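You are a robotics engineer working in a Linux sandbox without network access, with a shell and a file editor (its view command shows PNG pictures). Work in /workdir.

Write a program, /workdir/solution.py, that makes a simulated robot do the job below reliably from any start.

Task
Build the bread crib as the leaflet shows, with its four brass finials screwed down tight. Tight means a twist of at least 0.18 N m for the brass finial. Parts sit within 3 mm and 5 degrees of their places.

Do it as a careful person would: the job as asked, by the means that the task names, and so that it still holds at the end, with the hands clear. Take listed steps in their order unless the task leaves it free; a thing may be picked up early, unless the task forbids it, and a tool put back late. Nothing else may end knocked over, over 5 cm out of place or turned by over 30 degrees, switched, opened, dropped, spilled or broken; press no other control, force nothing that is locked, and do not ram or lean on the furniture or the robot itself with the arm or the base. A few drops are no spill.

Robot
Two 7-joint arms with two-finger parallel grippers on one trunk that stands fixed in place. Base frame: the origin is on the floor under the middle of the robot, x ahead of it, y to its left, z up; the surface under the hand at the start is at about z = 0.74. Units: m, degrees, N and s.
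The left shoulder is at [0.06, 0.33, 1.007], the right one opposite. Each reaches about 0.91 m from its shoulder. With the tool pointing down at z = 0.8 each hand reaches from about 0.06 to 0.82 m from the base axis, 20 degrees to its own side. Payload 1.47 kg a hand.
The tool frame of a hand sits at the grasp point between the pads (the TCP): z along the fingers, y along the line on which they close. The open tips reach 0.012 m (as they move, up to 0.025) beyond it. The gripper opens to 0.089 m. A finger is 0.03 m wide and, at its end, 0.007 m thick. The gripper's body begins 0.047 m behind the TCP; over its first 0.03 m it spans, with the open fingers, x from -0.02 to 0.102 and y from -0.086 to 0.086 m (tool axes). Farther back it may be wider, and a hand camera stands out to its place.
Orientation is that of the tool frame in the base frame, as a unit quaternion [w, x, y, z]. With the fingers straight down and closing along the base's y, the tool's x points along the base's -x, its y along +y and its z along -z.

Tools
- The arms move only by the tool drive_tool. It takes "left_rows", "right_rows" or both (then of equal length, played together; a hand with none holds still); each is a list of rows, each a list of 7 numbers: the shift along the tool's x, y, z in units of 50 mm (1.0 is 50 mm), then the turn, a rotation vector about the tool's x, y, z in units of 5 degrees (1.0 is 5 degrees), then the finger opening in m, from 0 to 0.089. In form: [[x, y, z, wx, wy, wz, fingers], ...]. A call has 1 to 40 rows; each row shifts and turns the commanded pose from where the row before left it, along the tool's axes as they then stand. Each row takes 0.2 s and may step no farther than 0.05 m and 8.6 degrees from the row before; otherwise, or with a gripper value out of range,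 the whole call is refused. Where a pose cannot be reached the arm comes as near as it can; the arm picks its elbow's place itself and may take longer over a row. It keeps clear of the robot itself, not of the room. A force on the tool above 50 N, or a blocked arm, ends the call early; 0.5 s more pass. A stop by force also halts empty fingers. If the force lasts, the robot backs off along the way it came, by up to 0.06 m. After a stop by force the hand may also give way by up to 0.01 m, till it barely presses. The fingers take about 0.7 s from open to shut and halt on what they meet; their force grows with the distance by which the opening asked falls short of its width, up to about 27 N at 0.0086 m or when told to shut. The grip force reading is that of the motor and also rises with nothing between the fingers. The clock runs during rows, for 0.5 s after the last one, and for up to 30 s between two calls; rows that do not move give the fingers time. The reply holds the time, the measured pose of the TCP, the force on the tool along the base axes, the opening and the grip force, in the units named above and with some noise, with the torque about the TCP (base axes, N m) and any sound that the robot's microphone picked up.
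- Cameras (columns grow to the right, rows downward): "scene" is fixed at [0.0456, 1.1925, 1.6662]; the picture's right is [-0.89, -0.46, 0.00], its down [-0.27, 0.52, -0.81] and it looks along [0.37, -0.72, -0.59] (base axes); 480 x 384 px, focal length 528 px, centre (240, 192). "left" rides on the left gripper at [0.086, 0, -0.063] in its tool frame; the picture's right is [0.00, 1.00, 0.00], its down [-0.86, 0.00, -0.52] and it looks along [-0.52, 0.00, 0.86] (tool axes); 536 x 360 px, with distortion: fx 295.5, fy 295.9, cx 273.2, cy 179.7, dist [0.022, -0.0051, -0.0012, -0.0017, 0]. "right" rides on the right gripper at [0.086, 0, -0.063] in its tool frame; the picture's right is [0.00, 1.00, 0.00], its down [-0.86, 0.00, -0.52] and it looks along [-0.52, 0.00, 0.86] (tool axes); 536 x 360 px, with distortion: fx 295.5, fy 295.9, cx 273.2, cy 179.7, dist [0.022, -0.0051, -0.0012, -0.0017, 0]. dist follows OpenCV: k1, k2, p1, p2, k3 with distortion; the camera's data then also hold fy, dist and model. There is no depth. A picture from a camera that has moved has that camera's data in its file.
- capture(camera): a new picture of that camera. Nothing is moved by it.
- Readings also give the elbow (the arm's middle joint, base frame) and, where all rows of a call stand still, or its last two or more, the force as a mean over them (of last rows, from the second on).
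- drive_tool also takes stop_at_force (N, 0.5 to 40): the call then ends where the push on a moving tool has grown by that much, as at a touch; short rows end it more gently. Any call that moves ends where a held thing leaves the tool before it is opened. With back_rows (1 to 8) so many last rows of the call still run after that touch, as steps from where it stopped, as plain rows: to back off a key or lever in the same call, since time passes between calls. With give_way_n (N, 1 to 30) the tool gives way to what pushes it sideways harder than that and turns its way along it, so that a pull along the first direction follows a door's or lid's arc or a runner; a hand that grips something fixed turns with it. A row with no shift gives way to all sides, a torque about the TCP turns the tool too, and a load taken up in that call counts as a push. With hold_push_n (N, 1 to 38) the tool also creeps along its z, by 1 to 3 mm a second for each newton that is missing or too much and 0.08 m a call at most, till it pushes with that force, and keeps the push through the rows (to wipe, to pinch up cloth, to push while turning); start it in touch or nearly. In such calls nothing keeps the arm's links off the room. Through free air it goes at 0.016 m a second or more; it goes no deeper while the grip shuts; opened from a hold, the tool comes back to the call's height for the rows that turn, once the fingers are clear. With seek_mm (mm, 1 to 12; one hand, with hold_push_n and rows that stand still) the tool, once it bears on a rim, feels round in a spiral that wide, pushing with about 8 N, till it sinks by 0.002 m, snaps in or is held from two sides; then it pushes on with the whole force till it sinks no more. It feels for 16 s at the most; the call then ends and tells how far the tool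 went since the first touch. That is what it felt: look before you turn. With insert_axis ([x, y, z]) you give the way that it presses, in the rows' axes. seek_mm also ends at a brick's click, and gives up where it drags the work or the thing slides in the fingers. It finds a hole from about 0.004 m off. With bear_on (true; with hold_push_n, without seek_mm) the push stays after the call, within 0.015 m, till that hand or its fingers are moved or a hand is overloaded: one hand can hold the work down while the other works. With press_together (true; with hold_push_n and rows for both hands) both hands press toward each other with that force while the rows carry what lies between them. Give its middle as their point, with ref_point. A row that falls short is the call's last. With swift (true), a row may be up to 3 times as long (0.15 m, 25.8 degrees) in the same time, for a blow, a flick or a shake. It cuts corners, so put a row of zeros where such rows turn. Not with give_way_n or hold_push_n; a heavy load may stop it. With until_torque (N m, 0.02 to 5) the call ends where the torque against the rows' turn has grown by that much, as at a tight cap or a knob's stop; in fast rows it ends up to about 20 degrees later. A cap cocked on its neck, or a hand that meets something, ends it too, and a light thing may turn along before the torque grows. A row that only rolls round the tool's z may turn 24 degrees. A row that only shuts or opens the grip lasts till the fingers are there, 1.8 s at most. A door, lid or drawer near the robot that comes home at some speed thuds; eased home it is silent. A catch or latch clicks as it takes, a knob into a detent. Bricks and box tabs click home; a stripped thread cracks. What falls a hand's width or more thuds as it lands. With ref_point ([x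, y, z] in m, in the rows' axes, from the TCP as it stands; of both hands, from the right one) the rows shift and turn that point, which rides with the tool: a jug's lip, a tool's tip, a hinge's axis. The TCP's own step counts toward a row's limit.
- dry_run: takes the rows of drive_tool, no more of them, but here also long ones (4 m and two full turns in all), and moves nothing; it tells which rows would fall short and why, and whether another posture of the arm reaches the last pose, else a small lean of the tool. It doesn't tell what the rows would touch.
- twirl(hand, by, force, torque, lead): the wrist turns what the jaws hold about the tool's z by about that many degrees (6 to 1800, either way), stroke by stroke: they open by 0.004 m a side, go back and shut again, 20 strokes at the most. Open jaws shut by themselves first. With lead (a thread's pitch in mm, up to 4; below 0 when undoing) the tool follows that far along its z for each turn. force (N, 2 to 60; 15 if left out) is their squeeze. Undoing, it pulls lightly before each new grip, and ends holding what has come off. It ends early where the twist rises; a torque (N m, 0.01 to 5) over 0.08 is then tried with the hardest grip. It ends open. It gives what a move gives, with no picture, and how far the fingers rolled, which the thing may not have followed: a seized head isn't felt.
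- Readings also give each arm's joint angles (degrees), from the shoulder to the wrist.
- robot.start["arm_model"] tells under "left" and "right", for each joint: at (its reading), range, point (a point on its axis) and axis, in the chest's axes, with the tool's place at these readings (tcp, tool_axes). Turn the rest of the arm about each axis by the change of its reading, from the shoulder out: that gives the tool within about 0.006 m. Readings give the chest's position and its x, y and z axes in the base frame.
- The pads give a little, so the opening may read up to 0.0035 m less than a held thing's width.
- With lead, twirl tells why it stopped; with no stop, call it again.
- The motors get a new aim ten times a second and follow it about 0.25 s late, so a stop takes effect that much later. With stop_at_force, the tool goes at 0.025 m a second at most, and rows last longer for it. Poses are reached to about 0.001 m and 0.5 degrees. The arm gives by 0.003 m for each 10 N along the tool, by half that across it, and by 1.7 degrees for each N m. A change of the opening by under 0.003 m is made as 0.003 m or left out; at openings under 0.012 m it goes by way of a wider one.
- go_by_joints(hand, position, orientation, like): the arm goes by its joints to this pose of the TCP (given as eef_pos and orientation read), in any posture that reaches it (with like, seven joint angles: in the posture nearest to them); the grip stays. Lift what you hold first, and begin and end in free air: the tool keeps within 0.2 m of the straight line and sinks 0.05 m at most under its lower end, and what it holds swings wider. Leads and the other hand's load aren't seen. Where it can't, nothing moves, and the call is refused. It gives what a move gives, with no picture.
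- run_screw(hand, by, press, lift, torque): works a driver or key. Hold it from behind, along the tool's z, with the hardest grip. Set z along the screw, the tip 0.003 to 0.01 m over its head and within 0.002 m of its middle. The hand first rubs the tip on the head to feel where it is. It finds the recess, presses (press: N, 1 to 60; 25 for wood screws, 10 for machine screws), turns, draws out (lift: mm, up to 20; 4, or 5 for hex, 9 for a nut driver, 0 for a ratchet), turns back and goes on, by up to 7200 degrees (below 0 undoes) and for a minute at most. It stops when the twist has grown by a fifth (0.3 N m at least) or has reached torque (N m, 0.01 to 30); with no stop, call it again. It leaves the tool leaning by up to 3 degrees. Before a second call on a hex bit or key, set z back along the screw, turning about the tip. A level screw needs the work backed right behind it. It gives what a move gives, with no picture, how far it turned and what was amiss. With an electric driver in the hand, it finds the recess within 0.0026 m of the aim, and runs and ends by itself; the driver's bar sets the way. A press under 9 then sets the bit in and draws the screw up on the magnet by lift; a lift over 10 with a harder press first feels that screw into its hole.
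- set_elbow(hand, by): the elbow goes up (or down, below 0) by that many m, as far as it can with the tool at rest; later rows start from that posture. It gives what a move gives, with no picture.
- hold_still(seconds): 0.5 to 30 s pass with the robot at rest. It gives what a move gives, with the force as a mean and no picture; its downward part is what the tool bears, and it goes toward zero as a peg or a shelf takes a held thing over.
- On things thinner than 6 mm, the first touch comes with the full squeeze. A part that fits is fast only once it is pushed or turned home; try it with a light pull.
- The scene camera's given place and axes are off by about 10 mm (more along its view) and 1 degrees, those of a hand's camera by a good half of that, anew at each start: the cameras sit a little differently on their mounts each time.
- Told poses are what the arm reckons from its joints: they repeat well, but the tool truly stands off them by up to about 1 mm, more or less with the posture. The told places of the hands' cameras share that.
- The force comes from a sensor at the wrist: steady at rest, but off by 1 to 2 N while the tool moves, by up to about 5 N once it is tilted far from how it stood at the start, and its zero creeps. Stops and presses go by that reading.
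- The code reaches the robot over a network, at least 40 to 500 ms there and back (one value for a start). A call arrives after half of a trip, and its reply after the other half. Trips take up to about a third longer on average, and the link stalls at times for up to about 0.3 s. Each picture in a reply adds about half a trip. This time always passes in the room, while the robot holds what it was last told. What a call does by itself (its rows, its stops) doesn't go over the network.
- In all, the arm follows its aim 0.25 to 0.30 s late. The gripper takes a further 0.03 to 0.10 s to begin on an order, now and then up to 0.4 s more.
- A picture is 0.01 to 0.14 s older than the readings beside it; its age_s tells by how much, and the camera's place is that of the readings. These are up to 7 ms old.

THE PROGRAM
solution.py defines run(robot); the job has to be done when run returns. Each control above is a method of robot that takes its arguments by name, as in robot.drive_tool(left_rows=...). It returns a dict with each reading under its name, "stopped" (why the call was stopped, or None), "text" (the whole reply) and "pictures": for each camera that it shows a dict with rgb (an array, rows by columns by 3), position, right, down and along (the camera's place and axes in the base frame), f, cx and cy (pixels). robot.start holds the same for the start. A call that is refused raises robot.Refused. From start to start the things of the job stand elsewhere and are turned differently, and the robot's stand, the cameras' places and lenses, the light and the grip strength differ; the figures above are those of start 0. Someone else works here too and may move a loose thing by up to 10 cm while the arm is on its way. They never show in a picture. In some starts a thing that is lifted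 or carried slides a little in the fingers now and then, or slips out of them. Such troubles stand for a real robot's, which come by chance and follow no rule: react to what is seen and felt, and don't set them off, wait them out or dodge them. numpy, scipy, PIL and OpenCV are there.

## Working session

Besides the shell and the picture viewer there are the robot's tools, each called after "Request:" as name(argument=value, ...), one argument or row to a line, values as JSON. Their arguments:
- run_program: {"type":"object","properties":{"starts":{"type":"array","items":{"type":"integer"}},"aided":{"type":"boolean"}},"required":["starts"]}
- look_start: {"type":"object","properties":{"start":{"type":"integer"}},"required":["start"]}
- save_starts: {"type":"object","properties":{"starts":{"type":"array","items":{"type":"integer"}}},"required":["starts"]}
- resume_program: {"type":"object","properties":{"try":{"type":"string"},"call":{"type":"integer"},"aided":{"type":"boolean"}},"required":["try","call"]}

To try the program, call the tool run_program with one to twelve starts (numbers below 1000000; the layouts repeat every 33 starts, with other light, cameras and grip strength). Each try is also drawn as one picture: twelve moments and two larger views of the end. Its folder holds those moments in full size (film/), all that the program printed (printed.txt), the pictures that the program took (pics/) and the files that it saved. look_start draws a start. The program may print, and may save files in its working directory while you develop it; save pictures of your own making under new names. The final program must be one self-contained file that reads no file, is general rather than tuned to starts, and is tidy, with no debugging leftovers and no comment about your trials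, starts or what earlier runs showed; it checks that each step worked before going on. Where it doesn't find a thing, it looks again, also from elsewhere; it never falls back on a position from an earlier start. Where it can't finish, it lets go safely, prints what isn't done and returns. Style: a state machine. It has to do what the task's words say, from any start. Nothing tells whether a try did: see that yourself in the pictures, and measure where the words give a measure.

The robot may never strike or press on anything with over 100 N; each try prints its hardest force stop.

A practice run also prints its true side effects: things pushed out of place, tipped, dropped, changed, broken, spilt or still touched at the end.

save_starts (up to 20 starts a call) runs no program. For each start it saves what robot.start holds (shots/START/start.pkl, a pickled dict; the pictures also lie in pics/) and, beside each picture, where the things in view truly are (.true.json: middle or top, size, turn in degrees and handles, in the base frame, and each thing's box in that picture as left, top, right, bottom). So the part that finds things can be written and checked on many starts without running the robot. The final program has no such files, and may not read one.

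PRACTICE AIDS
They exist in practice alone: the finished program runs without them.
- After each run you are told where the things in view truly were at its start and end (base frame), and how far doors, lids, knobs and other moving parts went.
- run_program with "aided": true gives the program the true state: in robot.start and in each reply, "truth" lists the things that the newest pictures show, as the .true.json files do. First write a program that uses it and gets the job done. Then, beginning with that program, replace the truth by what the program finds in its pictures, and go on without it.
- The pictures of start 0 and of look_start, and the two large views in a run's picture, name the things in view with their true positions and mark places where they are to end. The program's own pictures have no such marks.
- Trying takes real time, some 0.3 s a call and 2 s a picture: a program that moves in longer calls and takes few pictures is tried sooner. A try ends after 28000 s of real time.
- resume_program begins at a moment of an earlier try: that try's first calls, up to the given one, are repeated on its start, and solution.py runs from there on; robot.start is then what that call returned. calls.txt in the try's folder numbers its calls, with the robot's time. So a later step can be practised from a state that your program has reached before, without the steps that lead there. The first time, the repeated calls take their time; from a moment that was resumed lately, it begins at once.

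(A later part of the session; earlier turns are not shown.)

```bash
cd /workdir && cat src/p5_plan.py
```

```text
# ---------------------------------------------------------------- planning

PAD = 0.013                 # the point between the pads that is put on a part, beyond the TCP
BY_THE_TIPS = 0.0065        # so far off its axis a finial is held that is to be laid on its side
STROKE_START = 145.0        # the twist at which a screwing stroke begins
MAX_TILT = 62.0
PITCHES = (0, 10, -10, 20, -20, 30, -30, 38, 45, -45, 60, -60)
ROLLS = (0, 6, -6, 12, -12, 17, -17, 22, -22)
YAWS = [turn(z=yaw) for yaw in range(0, 360, 10)]


def hand_boxes(opening):
    """Boxes round one half of the hand, as (from x, to x, from y, to y, to z). They run on backward without end."""
    gap, tip = opening / 2, tip_reach(opening)
    return np.array([(-0.013, 0.013, gap, gap + 0.007, tip), (-0.016, 0.016, gap, gap + 0.012, tip - 0.011),
                     (-0.018, 0.018, gap, gap + 0.030, -0.020), (-0.020, 0.020, gap, max(0.064, gap + 0.042), -0.035),
                     (-0.035, 0.035, 0, 0.056, -0.047), (0.0, 0.118, 0, 0.024, -0.050),
                     (-0.060, 0.0, 0, 0.040, -0.078), (-0.065, 0.065, 0, 0.065, -0.135)])


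def lowest(tool, opening):
    """The height of the lowest corner of each of the hand's boxes."""
    boxes, (across, along, ahead) = hand_boxes(opening), tool[2, :3]
    return tool[2, 3] + (across * boxes[:, :2]).min(axis=1) - abs(along) * boxes[:, 3] + ahead * boxes[:, 4]


def clearance(tool, opening, points):
    """The gap between the hand and the nearest of these points, up to 0.02."""
    x, y, z = apply(invert(tool), points).T
    near = (x > -0.085) & (x < 0.14) & (np.abs(y) < 0.11) & (z < 0.045)
    x, y, z = x[near, None], np.abs(y[near, None]), z[near, None]
    x0, x1, y0, y1, z1 = hand_boxes(opening).T
    return np.maximum.reduce([x0 - x, x - x1, y0 - y, y - y1, z - z1]).min(initial=0.02)


def tilt_of(tool):
    return 180 - lean_of(tool)


@dataclass(eq=False)
class Move:
    """A pose of the hand at a part, with the opening that has room there, and how awkward it is."""
    cost: float
    arm: Arm
    tool: np.ndarray
    opening: float
    hold: np.ndarray                # the part's pose in the tool's frame
    goal: tuple = None              # the host and the seat that the part is put in


def rate(arm, tool, width, points, floor=TABLE_Z):
    """The cost of a pose and the best opening round this width, or None if it is out of reach or has no room."""
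    if tilt_of(tool) > MAX_TILT or not arm.reaches(tool) or not arm.reaches(shift(z=0.03) @ tool):
        return None
    options = []
    for opening in (width + 0.020, width + 0.009) if width else (0,):
        heights = lowest(tool, opening) - floor
        room = min(clearance(tool, opening, points), heights[4:].min() - 0.006) if heights.min() > -0.0001 else 0
        if room > 0.0015:
            options.append((3 * max(0, 1 - room / 0.009) ** 2 + max(0, 1 - room / 0.02), opening))
        if room > 0.006:
            break
    if not options:
        return None
    cost, opening = min(options)
    cost += sum(2 * np.exp(-(norm(tool[:3, 3] - pose[:3, 3]) / 0.02) ** 2 - (angle_between(tool, pose) / 30) ** 2)
                for pose in arm.failures)
    return cost + tilt_of(tool) / 15 + max(0, 1 - arm.slack(tool) / 0.01) / 2 + (arm.polar(tool)[3] / 250) ** 2, opening


def grip_frames(part):
    """Frames for the pads on a part, with y across it and z upward: (cost, frames that hold it alike, rolls)."""
    kind, pose = part.kind, part.pose
    if abs(pose[2, kind.long_axis]) > 0.8:
        frame = pose if kind.round else pose @ turn(y=90)
        groups = [YAWS] if kind.round else [[yaw] for yaw in YAWS[::9]]
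        if kind is FINIAL and frame[2, 2] < 0:
            groups += [[yaw @ shift(offset) for yaw in YAWS] for offset in (-BY_THE_TIPS, BY_THE_TIPS)]
        frame = frame @ turn(x=180 * (frame[2, 2] < 0)) @ shift(z=kind.grip)
        return [(0, [frame @ yaw for yaw in group], (0,)) for group in groups]
    frame = (shift(*pose[:3, 3]) @ pointing(pose[:3, 2]) if kind.round
             else min((pose @ turn(x=roll) for roll in range(0, 360, 90)), key=lean_of))
    return [(abs(offset) * (0 if kind.round else 50), [frame @ shift(offset) @ turn(z=yaw)], ROLLS)
            for offset in np.union1d(kind.offsets, np.negative(kind.offsets)) for yaw in (0, 180)]


def on_part(frame, pitch, width, floor, under):
    """The tool pose with the pads at this frame, raised along its z where the fingertips would meet the floor,
    or stand out beyond the part's underside."""
    grip = turn(y=pitch) @ FINGERS_DOWN @ shift(z=-PAD)
    lack = floor + (0.0005 if abs(frame[2, 1]) > 0.05 else 0.0025) - lowest(frame @ grip, width + 0.009)[:2].min()
    return frame @ shift(z=max(lack / frame[2, 2], under + 0.001 - lowest(grip, width + 0.009)[:2].min(), 0)) @ grip


def surroundings(part, points):
    """The height that a part rests at, and what a hand that comes straight down to it has to keep clear of."""
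    floor = max(TABLE_Z, part.corners()[:, 2].min())
    points = points[norm(points[:, :2] - part.pose[:2, 3]) < 0.35]
    points = np.vstack([points - depth * UP for depth in (0, 0.025, 0.05, 0.075)])
    return floor, points[points[:, 2] > floor + 0.003]


def picks(arms, part, points):
    """The best pose of each arm for each way to hold this part, cheapest first."""
    floor, points = surroundings(part, points)
    moves = []
    for (cost, frames, rolls), pitch in itertools.product(grip_frames(part), PITCHES):
        framed = Thing(part.kind, invert(frames[0]) @ part.pose)
        width, under = framed.width, framed.corners()[:, 2].min()
        hold = invert(on_part(frames[0], pitch, width, floor, under)) @ part.pose
        options = {arm: [] for arm in arms}
        for frame, roll in itertools.product(frames, rolls if abs(pitch) <= 20 else (0,)):
            frame = frame @ turn(x=roll)
            tool = on_part(frame, pitch, width, floor, under)
            if part.kind.round and lowest(invert(frame) @ tool, width)[0] > -0.003:
                continue
            for arm in arms:
                if rated := rate(arm, tool, width, points, floor):
                    extra = abs(pitch) / 30 + abs(roll) / 8
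                    options[arm].append(Move(cost + extra + rated[0], arm, tool, rated[1], hold))
        moves += [min(found, key=lambda move: move.cost) for found in options.values() if found]
    return sorted(moves, key=lambda move: move.cost)


def pushes(arms, part, along, length, points):
    """Yields the poses from which the shut fingertips can push a part so far in this direction."""
    skin, middle = part.skin(), part.pose[:3, 3]
    floor, points = surroundings(part, points)
    lane = skin[np.abs(np.cross(skin - middle, along)[:, 2]) < 0.008]
    rear = lane[(lane @ along).argmin()]
    start = shift(*middle + along * ((rear - middle) @ along - 0.018)) @ turn(z=heading(along))
    swept = np.vstack([points - along * gone for gone in np.arange(0, length + 0.001, 0.01)] + [skin])
    swept = swept[np.unique(np.round(swept / 0.004), axis=0, return_index=True)[1]]
    for yaw, pitch, roll in itertools.product(YAWS[::9], (0, 20, -20, 38, -38), (0, 15, -15, 30, -30)):
        tool = start @ yaw @ turn(roll, pitch) @ FINGERS_DOWN @ shift(z=-tip_reach(0))
        tool = shift(z=max(floor + 0.002, rear[2] - 0.012) - lowest(tool, 0)[0]) @ tool
        for arm in arms:
            if arm.reaches(shift(*along * length) @ tool) and (rated := rate(arm, tool, 0, swept, floor)):
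                yield Move(rated[0], arm, tool, 0, invert(tool) @ part.pose)


def way_out(arms, part, points):
    """The best (move, way) that pushes a hemmed-in part to where it can be picked, or None."""
    solid, skin, options = KDTree(points[points[:, 2] > part.corners()[:, 2].min() + 0.003]), part.skin(), []
    least = min(solid.query(skin)[0].min() - 0.001, 0.004)
    for side, slant in itertools.product(range(0, 360, 90), (0, 10, -10, 22, -22)):
        along = turn(z=heading(part.pose[:3, part.kind.long_axis]) + side + slant)[:3, 0]
        for length in (0.03, 0.05, 0.08, 0.12):
            moved = Thing(part.kind, shift(*along * length) @ part.pose)
            path = skin + along * np.arange(0.005, length + 0.001, 0.005)[:, None, None]
            if solid.query(path)[0].min() < least or not (moves := list(pushes(arms, part, along, length, points))):
                break
            move, then = min(moves, key=lambda move: move.cost), picks(arms, moved, np.vstack([moved.skin(), points]))
            options.append((move.cost + (then[0].cost if then else 20) + 20 * length + abs(slant) / 15,
                            move, along * length))
    return min(options, key=lambda option: option[0])[1:] if options else None


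def alike(kind, pose):
    """The poses in which a part sits as well as in this one."""
    turns = np.array(YAWS if kind.round else YAWS[::18])
    return pose @ (np.vstack([turns, turns @ turn(x=180)]) if kind.two_ended else turns)


def put(arm, hold, goals, points):
    """The best pose of this arm to put what it holds in one of these (host, seat), or None."""
    options = []
    for host, seat in goals:
        place, in_crib, width = host.pose @ seat.pose, host.kind is BASE, Thing(seat.kind, hold).width
        tools = alike(seat.kind, place) @ invert(hold)
        for tool in tools[tools[:, 2, 2] < -np.cos(np.radians(MAX_TILT))]:
            if not arm.reaches(shift(z=seat.entry + 0.012) @ tool):
                continue
            if in_crib and seat.kind is FINIAL and (tilt_of(tool) > 3 or arm.polar(tool)[3] < STROKE_START - 12):
                continue
            if rated := rate(arm, tool, width, points):
                cost = seat.cost + rated[0] - 0.3 * place[0, 3]
                if in_crib:
                    outward = (place - host.pose)[:2, 3]
                    cost += 0.3 * (1 - tool[:2, 0] @ outward / norm(outward))
                    cost += 40 * abs(hold[0, 3]) * (seat.kind in RAILS)
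                options.append(Move(cost, arm, tool, rated[1], hold, (host, seat)))
    return min(options, key=lambda move: move.cost, default=None)


def skin_of(things):
    return np.vstack([thing.skin() for thing in things])


def plan(arms, parts, goals, things):
    """The cheapest (cost, part, pick) that brings one of the parts to one of the goals in one go."""
    best, puts = (np.inf, None, None), {}
    if not goals:
        return best
    choices = [(pick, part) for part in parts for pick in picks(arms, part, skin_of({*things, part}))]
    for pick, part in sorted(choices, key=lambda choice: choice[0].cost):
        if pick.cost + min(seat.cost for _, seat in goals) > best[0] - 0.3:
            break
        tilt = pick.hold[:3, part.kind.long_axis] if part.kind.round else pick.hold[:3, :3].ravel()
        way = pick.arm, *tilt.round(1), *pick.hold[:3, 3].round(3)
        if way not in puts:
            puts[way] = put(pick.arm, pick.hold, goals, skin_of(thing for thing in things if thing is not part))
        if puts[way] and pick.cost + puts[way].cost < best[0]:
            best = pick.cost + puts[way].cost, part, pick
    return best


def free_places(kind, rest, things):
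    """Poses for a part that rests in this way at a few roomy spots of the table, those between the arms first."""
    taken = KDTree(skin_of(things)[:, :2])
    spots = np.array(list(itertools.product(np.arange(0.32, 0.68, 0.02), np.arange(-0.44, 0.45, 0.02))))
    upright, places = abs(rest[2, 2]) > 0.999, []
    for yaw in (0,) if kind.round and upright else range(0, 180 if upright or kind.two_ended else 360, 45):
        footprint = Thing(kind, turn(z=yaw) @ rest).skin()[::5, :2]
        room = taken.query(spots[:, None] + footprint)[0].min(axis=1)
        merit = np.minimum(room, 0.08) - 0.1 * norm(spots - (0.48, 0))
        merit[room < 0.025] = -np.inf
        for _ in range(5 if kind.round and upright else 3):
            if merit.max() > -np.inf:
                spot = spots[merit.argmax()]
                places.append(kind.resting(*spot, turn(z=yaw) @ rest))
                merit[norm(spots - spot) < 0.15] = -np.inf
    return places
```

```bash
cd /workdir && cat src/p6_job.py
```

```text
# ---------------------------------------------------------------- the job

STATIONS = [(0.42, 20), (0.66, 14), (0.72, -8), (0.74, -30), (0.52, -38), (0.42, -10)]   # radius, azimuth outward
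ROUND_VIEWS = [(-140, 0), (-70, 12), (0, 35), (70, 12), (140, 0)]                        # twist, lean outward
GRIPPED = (0.003, 0.0005, 0.0002, 0.3, 1.0, 0.3)    # how far a part may sit off in the fingers: as it is taken,
CARRIED = (0.0003, 0.0005, 0.004, 0.3, 1.0, 0.3)    # after it may have slid down,
BLOCKED = (0.003, 0.0007, 0.003, 0.5, 3.0, 0.4)     # and after it has missed its seat
CRIB_PLAY = (0.004, 0.004, 0.0001, 0.02, 0.02, 2.0)
SEEN = 0.4                  # the share of its outline that a thing shows where it is
HOVER = 0.010               # how far over its entry a part is held for a last look
ENTERED = {SPINDLE: 0.008, POST: 0.008, LONG_RAIL: 0.012, SHORT_RAIL: 0.012, FINIAL: 0.008}    # height over the seat
THREAD = 0.001              # how far a finial sinks in a turn
PRESS = 14.0                # N on a rail
TWIST = 0.19                # N m that a finial must take
MAX_SETBACKS = 16
MAX_PICKS = 90


class Job:
    """The state machine. Each state is a method that returns the next state, or raises a Setback."""

    def __init__(self, robot):
        self.robot = robot
        self.arms = [Arm(robot, side) for side in ("left", "right")]
        self.arm = self.arms[1]                 # the arm at work; the other one is parked
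        self.table = Thing(None, np.eye(4))
        self.seats = crib_seats()
        self.crib = None
        self.fixtures = {}                      # the leaflet and the rack, by kind
        self.loose = []
        self.part = self.move = self.seat = None
        self.goals = []                         # the (host, seat) that the part at work may go to
        self.surveyed = False                   # whether things are known to be where they were seen
        self.setbacks = self.picks = self.misses = 0

    def run(self):
        state = self.choose
        while state:
            try:
                state = state()
            except (Setback, self.robot.Refused, ValueError) as setback:
                print(f"{state.__name__}: {setback}")
                self.setbacks += 1
                state = self.recover if self.setbacks <= MAX_SETBACKS + 3 else None
        self.report()

    # ------------------------------------------------------------ helpers

    def things(self, but=None):
        return [thing for thing in [self.crib, *self.fixtures.values(), *self.loose] if thing is not but]

    def open_seats(self, kind):
        return [(self.crib, seat) for seat in self.seats if seat.kind is kind and not seat.filled]

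    def rack_seats(self):
        """The seats of the rack over which there is nothing."""
        if not (rack := self.fixtures.get(RACK)):
            return []
        taken = KDTree(skin_of(self.things(but=rack))[:, :2])
        return [(rack, seat) for seat in rack_seats() if taken.query((rack.pose @ seat.pose)[:2, 3])[0] > 0.012]

    def spare_seats(self, kind, rest):
        """Places to put a part by. A spindle stands safer in the rack than on the table."""
        stands = kind is SPINDLE and lean_of(rest) < 1
        spare = [(self.table, Seat(kind, pose, cost=3.0 * stands)) for pose in free_places(kind, rest, self.things())]
        return spare + self.rack_seats() * stands

    def seat_of(self, part):
        """The open seat of the crib that a part is in, if any."""
        for _, seat in self.open_seats(part.kind):
            error = invert(self.crib.pose @ seat.pose) @ part.pose
            lean = min(lean_of(error), 180 - lean_of(error)) if part.kind.two_ended else lean_of(error)
            if norm(error[:2, 3]) < 0.003 and abs(error[2, 3]) < ENTERED[part.kind] and lean < 5:
                return seat
        return None

    def in_crib(self, part):
        return np.all(np.abs(apply(invert(self.crib.pose), part.skin())[:, :2]) < BASE.size[:2] / 2, axis=1).any()

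    def park(self):
        self.arm.travel(self.arm.at(0.36, 50 * self.arm.outward, 1.08), exact=False)

    def take_turn(self, arm):
        if arm is not self.arm:
            self.park()
            self.arm = arm
        return arm

    def look_round(self, point, arm=None):
        """Five close views of a point, by the arm on its side unless one is named."""
        arm = self.take_turn(arm or min(self.arms, key=lambda arm: norm(arm.shoulder - point)))
        return [arm.look_at(point, *way) for way in ROUND_VIEWS]

    def refit(self, thing, views, least=SEEN):
        """Corrects the pose of a thing from fresh views, and makes sure that it is still there."""
        play = CRIB_PLAY if thing is self.crib else ON_TABLE
        if fit(thing, views, self.things(but=thing), play, unseen=1.0) < least:
            raise Setback(f"the {thing.kind.name} is not where it was")

    def measure_hold(self, view, play):
        """Finds how the part sits in the fingers."""
        arm, part = self.arm, view.held[0]
        if not arm.holds(arm.part.width):
            raise Setback(f"the {part.kind.name} is not in the fingers")
        frame = shift(*apply(view.tool, PAD * UP)) @ turn(z=heading(view.tool[:3, 1]) - 90)
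        fit(part, [view], self.things(), play, frame=frame, reaches=(16, 8, 4, 3))
        arm.part.pose = invert(view.tool) @ part.pose

    # ------------------------------------------------------------ finding things

    def survey(self):
        """Looks over the whole table with both hands, after each setback from other places."""
        aside = (0, 6, -6)[self.setbacks % 3]
        views = []
        for arm in sorted(self.arms, key=lambda arm: arm is not self.arm):
            for radius, azimuth in STATIONS:
                self.take_turn(arm).travel(arm.at(radius, azimuth * arm.outward + aside, 1.1, 2 * aside, outward=31),
                                           exact=False)
                views.append(arm.look())
            if not self.crib:
                arm.table_colour = table_colour(views[-len(STATIONS):])
        self.find_crib(views)
        self.find_the_rest(views)
        for kind in (LONG_RAIL, SHORT_RAIL, POST, FINIAL, SPINDLE):
            while self.missing(kind) > 0 and self.search(kind, views):
                pass
        self.surveyed = True
        return self.choose

    def missing(self, kind):
        return len(self.open_seats(kind)) - sum(part.kind is kind for part in self.loose)

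    def find_crib(self, views):
        if self.crib and fit(self.crib, views, [], CRIB_PLAY) > 0.6:
            return
        poses = guesses(BASE, 1, views, [])
        if not poses:
            raise Setback("the base is not in sight")
        crib = Thing(BASE, poses[0], self.seats)
        if self.crib and crib.pose[:2, 0] @ self.crib.pose[:2, 0] < 0:
            crib.pose = crib.pose @ turn(z=180)
        for arm in sorted(self.arms, key=lambda arm: arm is not self.arm):
            views = views + self.look_round(apply(crib.pose, 0.04 * UP), arm)
        if fit(crib, views, [], (0.01, 0.01, 0.0002, 0.5, 0.5, 3), reaches=(24, 24, 16, 16, 10, 10, 6, 6, 3, 3, 3),
               camera_play=(0.005, 0.005, 0.01, 0.7, 0.7, 0.7)) < 0.6:
            raise Setback("the base does not fit its pictures")
        self.crib = crib

    def find_the_rest(self, views):
        """Finds the leaflet and the rack, and the parts that are where they were seen before or laid out."""
        expected, self.loose = self.loose, []
        for kind in (LEAFLET, RACK):
            for thing in find(kind, 1, views, self.things(but=self.fixtures.get(kind)), least=0.2):
                self.fixtures[kind] = thing
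        self.confirm(expected, views)
        if self.missing(SPINDLE) > 0:
            self.confirm([Thing(SPINDLE, rack.pose @ seat.pose) for rack, seat in self.rack_seats()], views)
        if not self.picks:
            for kind in (LONG_RAIL, SHORT_RAIL, POST, FINIAL):
                self.loose += find(kind, self.missing(kind), views, self.things())

    def confirm(self, parts, views):
        """Adds those of these parts to the loose ones that the views bear out."""
        known = self.things() + parts
        self.loose += [part for part in parts if fit(part, views, known, ON_TABLE, reaches=(4, 3)) > 0.5]

    def search(self, kind, views):
        """Looks closely at what may be a missing part, and then at the crib. Returns whether it has found one."""
        points = [middle for middle, _ in itertools.islice(sightings(kind, views, self.things()), 3)]
        for point in points + [apply(self.crib.pose, 0.03 * UP)]:
            close = self.look_round(point)
            for middle, axis in itertools.islice(sightings(kind, close, self.things()), 2):
                part, share = identify(kind, middle, axis, close, self.things())
                least = SEEN / 2 if self.in_crib(part) else SEEN        # wood shows faintly against wood
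                if share > least and not any(part.overlaps(other) for other in self.loose if other.kind is kind):
                    if seat := self.seat_of(part):
                        seat.filled = True
                    else:
                        self.loose.append(part)
                    return True
        return False

    # ------------------------------------------------------------ choosing

    def choose(self):
        """Settles on the next step, in the leaflet's order. What has fallen into the crib comes out first."""
        self.part = self.move = None
        if self.setbacks > MAX_SETBACKS or self.picks > MAX_PICKS:
            return self.finish
        if not self.surveyed:
            return self.survey
        self.seat = self.next_seat()
        if not self.seat:
            return self.inspect
        strays = [part for part in self.loose if self.in_crib(part)]
        if not strays and self.seat.kind in (SPINDLE, FINIAL) and self.lack_of_reach(self.farthest_rod()) > 0:
            return self.pull
        if not strays and self.seat.filled:
            return self.regrip if self.seat.kind is FINIAL else self.press
        parts = strays[-1:] or [part for part in self.loose if part.kind is self.seat.kind]
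        if not parts:
            self.setbacks += 3
            raise Setback(f"no {self.seat.kind.name} is in sight")
        self.plan_for(parts, direct=parts[0].kind is self.seat.kind and len(strays) < 2)
        if self.move:
            return self.approach
        if strays and (seat := self.blocker(strays[-1])):
            seat.filled = seat.fast = False
            self.loose.append(Thing(seat.kind, self.crib.pose @ seat.pose))
            return self.choose
        self.part = parts[-1]
        return self.shove

    def next_seat(self):
        """A rail is pressed home before the next one is laid; a finial that is not yet tight waits for the others."""
        undone = [seat for seat in self.seats if not seat.done]
        return max((seat for seat in undone if seat.kind is undone[0].kind),
                   key=lambda seat: seat.filled != (seat.kind is FINIAL), default=None)

    def plan_for(self, parts, direct):
        """Plans the next move of one of these parts: to the crib, or to where it is handed over or turned further."""
        kind, things = parts[0].kind, self.things(but=parts[0] if len(parts) == 1 else None)
        onward = self.open_seats(kind)
        self.goals = onward * direct
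        cost, self.part, self.move = plan(self.arms, parts, self.goals, things)
        if not self.move and not any(picks(self.arms, part, skin_of(self.things())) for part in parts):
            return
        for number, rest in enumerate(kind.rests):
            if cost < 5.5 + 11 * number:
                return
            spare = self.spare_seats(kind, rest)
            for host, seat in spare:
                seat.cost += 1.5 + plan(self.arms, [Thing(kind, host.pose @ seat.pose)], onward, things)[0]
            spare = [(host, seat) for host, seat in spare if seat.cost < np.inf]
            onward, self.goals = onward + spare, self.goals + spare
            cost, self.part, self.move = plan(self.arms, parts, self.goals, things)

    def blocker(self, stray):
        """The seat whose part has to come out again before the hand can get at a part that lies in the crib."""
        filled = [seat for seat in self.seats if seat.filled]
        moves = picks(self.arms, stray, skin_of([Thing(BASE, self.crib.pose), *self.things(but=self.crib)]))
        if not moves or picks(self.arms, stray, skin_of(self.things())):
            return None
        if filled[-1].kind not in (SPINDLE, POST):
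            return filled[-1]
        skins = {seat: Thing(seat.kind, self.crib.pose @ seat.pose).skin() for seat in filled}
        ways = {move: [seat for seat in filled if clearance(move.tool, move.opening, skins[seat]) < 0.003]
                for move in moves}
        seats = ways[min(moves, key=lambda move: move.cost + 3 * len(ways[move]))]
        return (seats or filled)[-1]

    def screwing_pose(self, arm, seat):
        """The pose of the hand on a finial in this seat, at the beginning of a stroke."""
        tool = self.crib.pose @ seat.pose @ shift(z=FINIAL.grip + PAD) @ FINGERS_DOWN
        return tool @ turn(z=arm.polar(tool)[3] - STROKE_START)

    def screwing_arm(self, seat):
        return max(self.arms, key=lambda arm: arm.slack(self.screwing_pose(arm, seat)))

    def lack_of_reach(self, seat):
        arm = self.screwing_arm(seat)
        return 0.003 - arm.slack(shift(z=0.03) @ self.screwing_pose(arm, seat))

    def farthest_rod(self):
        """Of the finials' seats that are not done, the one that an upright hand can least reach."""
        return max((seat for seat in self.seats if seat.kind is FINIAL and not seat.done), key=self.lack_of_reach)

    def pull(self):
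        """Draws the base nearer by a bare rod, or later by the short rail on it, so that its finial is in reach."""
        seat = self.farthest_rod()
        arm, rod = self.screwing_arm(seat), Thing(ROD, self.crib.pose @ seat.pose @ shift(z=-0.058))
        rails = [Thing(SHORT_RAIL, self.crib.pose @ other.pose) for other in self.seats
                 if other.kind is SHORT_RAIL and other.done]
        handle = min(rails or [rod], key=lambda thing: norm((thing.pose - rod.pose)[:3, 3]))
        self.move = next(iter(picks([arm], handle, skin_of(self.things()))), None)
        if not self.move:
            raise Setback("the base is out of reach")
        grip = invert(self.crib.pose) @ self.move.tool
        self.take_turn(arm).opening = self.move.opening
        arm.travel(self.move.tool)
        self.refit(self.crib, [arm.look()])
        if arm.lower(self.crib.pose @ grip, (0, 0.005)):
            raise Setback(f"something is in the way at the {handle.kind.name}")
        arm.set_fingers(0)
        way = (arm.shoulder - rod.pose[:3, 3]) * (1, 1, 0)
        way *= min(self.lack_of_reach(seat) + 0.004, 0.015) / norm(way)
        arm.drive([shift(*way * share) @ arm.aim for share in np.linspace(0.1, 1, 10)], stop_at_force=20)
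        arm.set_fingers(self.move.opening)
        self.picks += 1
        self.crib.pose = shift(*way / 2) @ self.crib.pose
        views = [arm.look_at(apply(self.crib.pose, 0.04 * UP), twist, 20) for twist in (-30, 30)]
        if fit(self.crib, views, self.things(but=self.crib), (0.01, 0.01, 0.0002, 0.3, 0.3, 6),
               reaches=(24, 16, 10, 6, 3, 3)) < SEEN:
            raise Setback("the base is not where it was drawn")
        return self.choose

    def shove(self):
        """Pushes a part that the hand has no room to take out into the open."""
        part = self.part
        self.setbacks += 1
        hemmed_in = all(move.cost > 2 for move in picks(self.arms, part, skin_of(self.things())))
        if not (found := hemmed_in and way_out(self.arms, part, skin_of(self.things(but=part)))):
            raise Setback(f"there is no way to bring a {part.kind.name} to its place")
        self.move, way = found
        arm = self.take_turn(self.move.arm)
        arm.opening = 0
        arm.travel(self.move.tool)
        if arm.lower(self.move.tool, (0.008, 0.005), (0, 0.002)) and arm.height_over(self.move.tool) > 0.003:
            raise Setback(f"something is in the way at the {part.kind.name}")
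        arm.drive([shift(*way * share) @ arm.aim for share in np.linspace(0.05, 1, 20)], stop_at_force=TOUCH)
        return self.recover

    # ------------------------------------------------------------ bringing a part

    def approach(self):
        """Goes over the part, makes sure of its place, and comes down round it."""
        arm, part, move = self.take_turn(self.move.arm), self.part, self.move
        self.picks += 1
        grip = invert(part.pose) @ move.tool
        arm.opening = move.opening
        arm.travel(move.tool)
        self.refit(part, [arm.look()], least=0.15)
        if arm.lower(part.pose @ grip, (0.008, 0.005), (0, 0.002)) and arm.height_over(part.pose @ grip) > 0.003:
            raise Setback(f"something is in the way at the {part.kind.name}")
        return self.grasp

    def grasp(self):
        """Shuts the fingers, and checks by their width and by a look that they have the part."""
        arm, part = self.arm, self.part
        arm.set_fingers(0)
        held, found = Thing(part.kind, self.move.hold.copy()), invert(arm.pose) @ part.pose
        if not arm.holds(held.width):
            raise Setback(f"the fingers did not close on the {part.kind.name}")
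        held.pose[[0, 2], 3] = found[[0, 2], 3]
        self.loose.remove(part)
        arm.part, self.misses = held, 0
        swung = not part.kind.round and angle_between(found, held.pose) > 3
        self.measure_hold(arm.look(), CARRIED if swung else GRIPPED)
        return self.unscrew if part.kind is FINIAL and self.seat_of(part) else self.carry

    def carry(self):
        """Takes the part over the seat that suits the way it is held."""
        arm = self.arm
        self.move = put(arm, arm.part.pose, self.goals, skin_of(self.things()))
        if not self.move:
            raise Setback(f"there is no place for the {arm.part.kind.name} as it is held")
        arm.travel(self.move.tool)
        return self.align if self.surveyed else self.insert

    def align(self):
        """Measures the part and its host, first from high up, then just over the seat."""
        arm, (host, seat) = self.arm, self.move.goal
        place = invert(host.pose) @ self.move.tool @ self.move.hold
        views = []
        for last in (False, True):
            views.append(arm.look())
            self.measure_hold(views[-1], BLOCKED if self.misses else CARRIED)
            if host is not self.table:
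                self.refit(host, views)
            self.move.hold = arm.part.pose
            self.move.tool = host.pose @ place @ invert(self.move.hold)
            if not last and arm.lower(self.move.tool, (seat.entry + HOVER, 0.005)) and host is not self.table:
                raise Setback(f"something is in the way of the {seat.kind.name}")
        return self.insert

    def insert(self):
        """Lowers the part till it bears, and checks that this is in its seat."""
        arm, tool, (host, seat) = self.arm, self.move.tool, self.move.goal
        stages = [(seat.entry - 0.006, 0.0015), (0.008, 0.005)] if seat.entry > 0.03 else []
        arm.lower(tool, (seat.entry + HOVER, 0.005), *stages, (-0.006, 0.0015))
        if host is self.table:
            return self.release
        if arm.height_over(tool) > ENTERED[seat.kind]:
            arm.seek()
            aside = shift(*(arm.aim - tool)[:2, 3])
            host.pose, tool = aside @ host.pose, aside @ tool
            self.move.tool = tool
            arm.lower(tool, (-0.006, 0.0015))
        height = arm.height_over(tool)
        if height > ENTERED[seat.kind] + 0.002:
            arm.drive(2 * [shift(z=seat.entry + HOVER - height) @ arm.aim])
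            self.misses += 1
            if self.misses > 2:
                raise Setback(f"the {seat.kind.name} does not go in")
            return self.align
        self.seat = seat
        return self.screw if seat.kind is FINIAL else self.release

    def release(self):
        """Lets go, rises, and checks that the part has stayed."""
        arm, (host, seat) = self.arm, self.move.goal
        arm.part = None
        arm.set_fingers(self.move.opening)
        arm.travel(arm.aim)
        if not self.surveyed:
            return self.choose
        view = arm.look()
        self.part = Thing(seat.kind, host.pose @ seat.pose)
        self.loose.append(self.part)
        if host is self.crib:
            self.refit(host, [view])
            self.part.pose = host.pose @ seat.pose
        if seat.kind not in RAILS or host is not self.crib:
            self.refit(self.part, [view], least=0.2)
        if host is self.crib:
            self.loose.remove(self.part)
            seat.filled = True
        return self.choose

    def press(self):
        """Presses a rail home with shut fingers, and checks how high it then lies."""
        seat = self.seat
        place, (length, _, height) = self.crib.pose @ seat.pose, seat.kind.size
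        arm = self.take_turn(max(self.arms, key=lambda arm: arm.slack(place @ FINGERS_DOWN) + 0.03 * (arm is self.arm)))
        arm.set_fingers(0)
        for offset in (0, 0.2, -0.2, 0):
            tool = self.pressing_pose(arm, apply(place, (offset * length, 0, height / 2)))
            arm.travel(tool)
            arm.lower(tool, (0.014, 0.005), (-0.008, 0.002), force=PRESS)
            if arm.height_over(tool) < -0.003:
                break
            if not offset and arm.height_over(tool) < 0.002:
                seat.fast = True
                return self.choose
        seat.filled = False
        raise Setback(f"the {seat.kind.name} does not lie in its seat")

    @staticmethod
    def pressing_pose(arm, point):
        """The most upright pose in which the shut fingertips touch this point."""
        for outward in range(0, 45, 5):
            tool = arm.at(*arm.polar(shift(*point))[:3], outward=outward) @ shift(z=-tip_reach(0))
            tool = shift(*tool[:2, 0] * 0.013 * np.sign(outward), point[2] - lowest(tool, 0)[0]) @ tool
            if arm.reaches(shift(z=0.03) @ tool):
                break
        return tool

    # ------------------------------------------------------------ screwing

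    def regrip(self):
        """Comes down again on a finial that is on its rod but not yet tight."""
        arm = self.take_turn(self.screwing_arm(self.seat))
        arm.opening = FINIAL.width + 0.012
        arm.travel(self.screwing_pose(arm, self.seat))
        self.refit(self.crib, [arm.look()])
        if arm.lower(self.screwing_pose(arm, self.seat), (0.002, 0.003)):
            raise Setback("something is in the way at the finial")
        return self.screw

    def stroke(self, **options):
        """Grips the finial, turns it about its rod, lets go and turns back. Returns whether the twist ended it."""
        arm, seat = self.arm, self.seat
        if arm.opening:
            arm.set_fingers(0)
        if not arm.holds(FINIAL.width):
            seat.filled = False
            raise Setback("the finial is not on its rod")
        rod, home = self.crib.pose @ seat.pose, self.screwing_pose(arm, seat)
        start = invert(rod) @ arm.aim
        ended = arm.drive([rod @ turn(z=-23.8 * row) @ start for row in range(1, 13)], **options)
        arm.set_fingers(FINIAL.width + 0.009)
        turned = STROKE_START - arm.polar(arm.aim)[3]
        height = max(arm.aim[2, 3] - home[2, 3] - turned / 360 * THREAD, 0)
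        arm.drive([arm.aim @ turn(z=-turned * share) for share in (1 / 3, 2 / 3, 1)] + [home @ shift(z=-height)])
        return ended

    def screw(self):
        """Runs the finial down its rod, till it takes the twist that makes it tight."""
        self.arm.part, self.seat.filled = None, True
        for _ in range(16):
            if self.stroke(until_torque=TWIST):
                return self.tighten
        self.setbacks += 2
        raise Setback("the finial does not take the twist")

    def tighten(self):
        """Wrings the finial while the pads slip on it, as the wrist springs back a little when the twist stops it."""
        for _ in range(2):
            self.stroke()
        self.seat.fast = True
        return self.choose

    def unscrew(self):
        """Turns a finial off its rod again."""
        arm = self.arm
        for _ in range(3):
            arm.twirl(by=-1800, lead=-1)
            if arm.holds(FINIAL.width):
                arm.opening = 0
                return self.carry
        arm.part = None
        raise Setback("the finial does not come off")

    # ------------------------------------------------------------ setbacks and the end

    def recover(self):
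        """Forgets the part at work, puts down what is still held, and has everything looked at afresh."""
        arm, self.surveyed = self.arm, False
        if self.move:
            self.move.arm.failures.append(self.move.tool)
        if self.part in self.loose:
            self.loose.remove(self.part)
        arm.drive([arm.aim])
        if arm.part and arm.width > 0.005:
            kind, as_held = arm.part.kind, arm.pose @ arm.part.pose
            self.goals = []
            for rank, rest in enumerate([*kind.rests[:2], shift(*-as_held[:3, 3]) @ as_held]):
                self.goals += [(self.table, Seat(kind, pose, cost=10.0 * rank))
                               for pose in free_places(kind, rest, self.things())]
            return self.carry
        arm.part = None
        if not arm.opening:
            arm.set_fingers(min(arm.width + 0.012, OPEN))
        return self.choose

    def inspect(self):
        """Looks at the finished crib from all round. A finial that is not down is seen to again."""
        views = self.look_round(apply(self.crib.pose, 0.08 * UP))
        self.refit(self.crib, views)
        for seat in self.seats[len(SPINDLE_SPOTS) + len(ROD_SPOTS):]:
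            seat.filled = False
            part = Thing(seat.kind, self.crib.pose @ seat.pose)
            seat.filled = fit(part, views, self.things(), LEVEL, reaches=(5, 3, 3), unseen=1.0) > 0.2
            seat.fast = seat.filled and norm((part.pose - self.crib.pose @ seat.pose)[:3, 3]) < 0.003
        if (seat := self.next_seat()) and seat.kind is FINIAL:
            self.setbacks += 3
            raise Setback("a finial is not down on the rails")
        return self.finish

    def finish(self):
        self.park()

    def report(self):
        undone = Counter(f"{seat.kind.name} {'not fast' if seat.filled else 'not seen in its place'}"
                         for seat in self.seats if not seat.done)
        if undone:
            print("Not done:", ", ".join(f"{count} x {what}" for what, count in undone.items()))
        else:
            print("The crib is built and its finials are tight.")


def run(robot):
    Job(robot).run()
```

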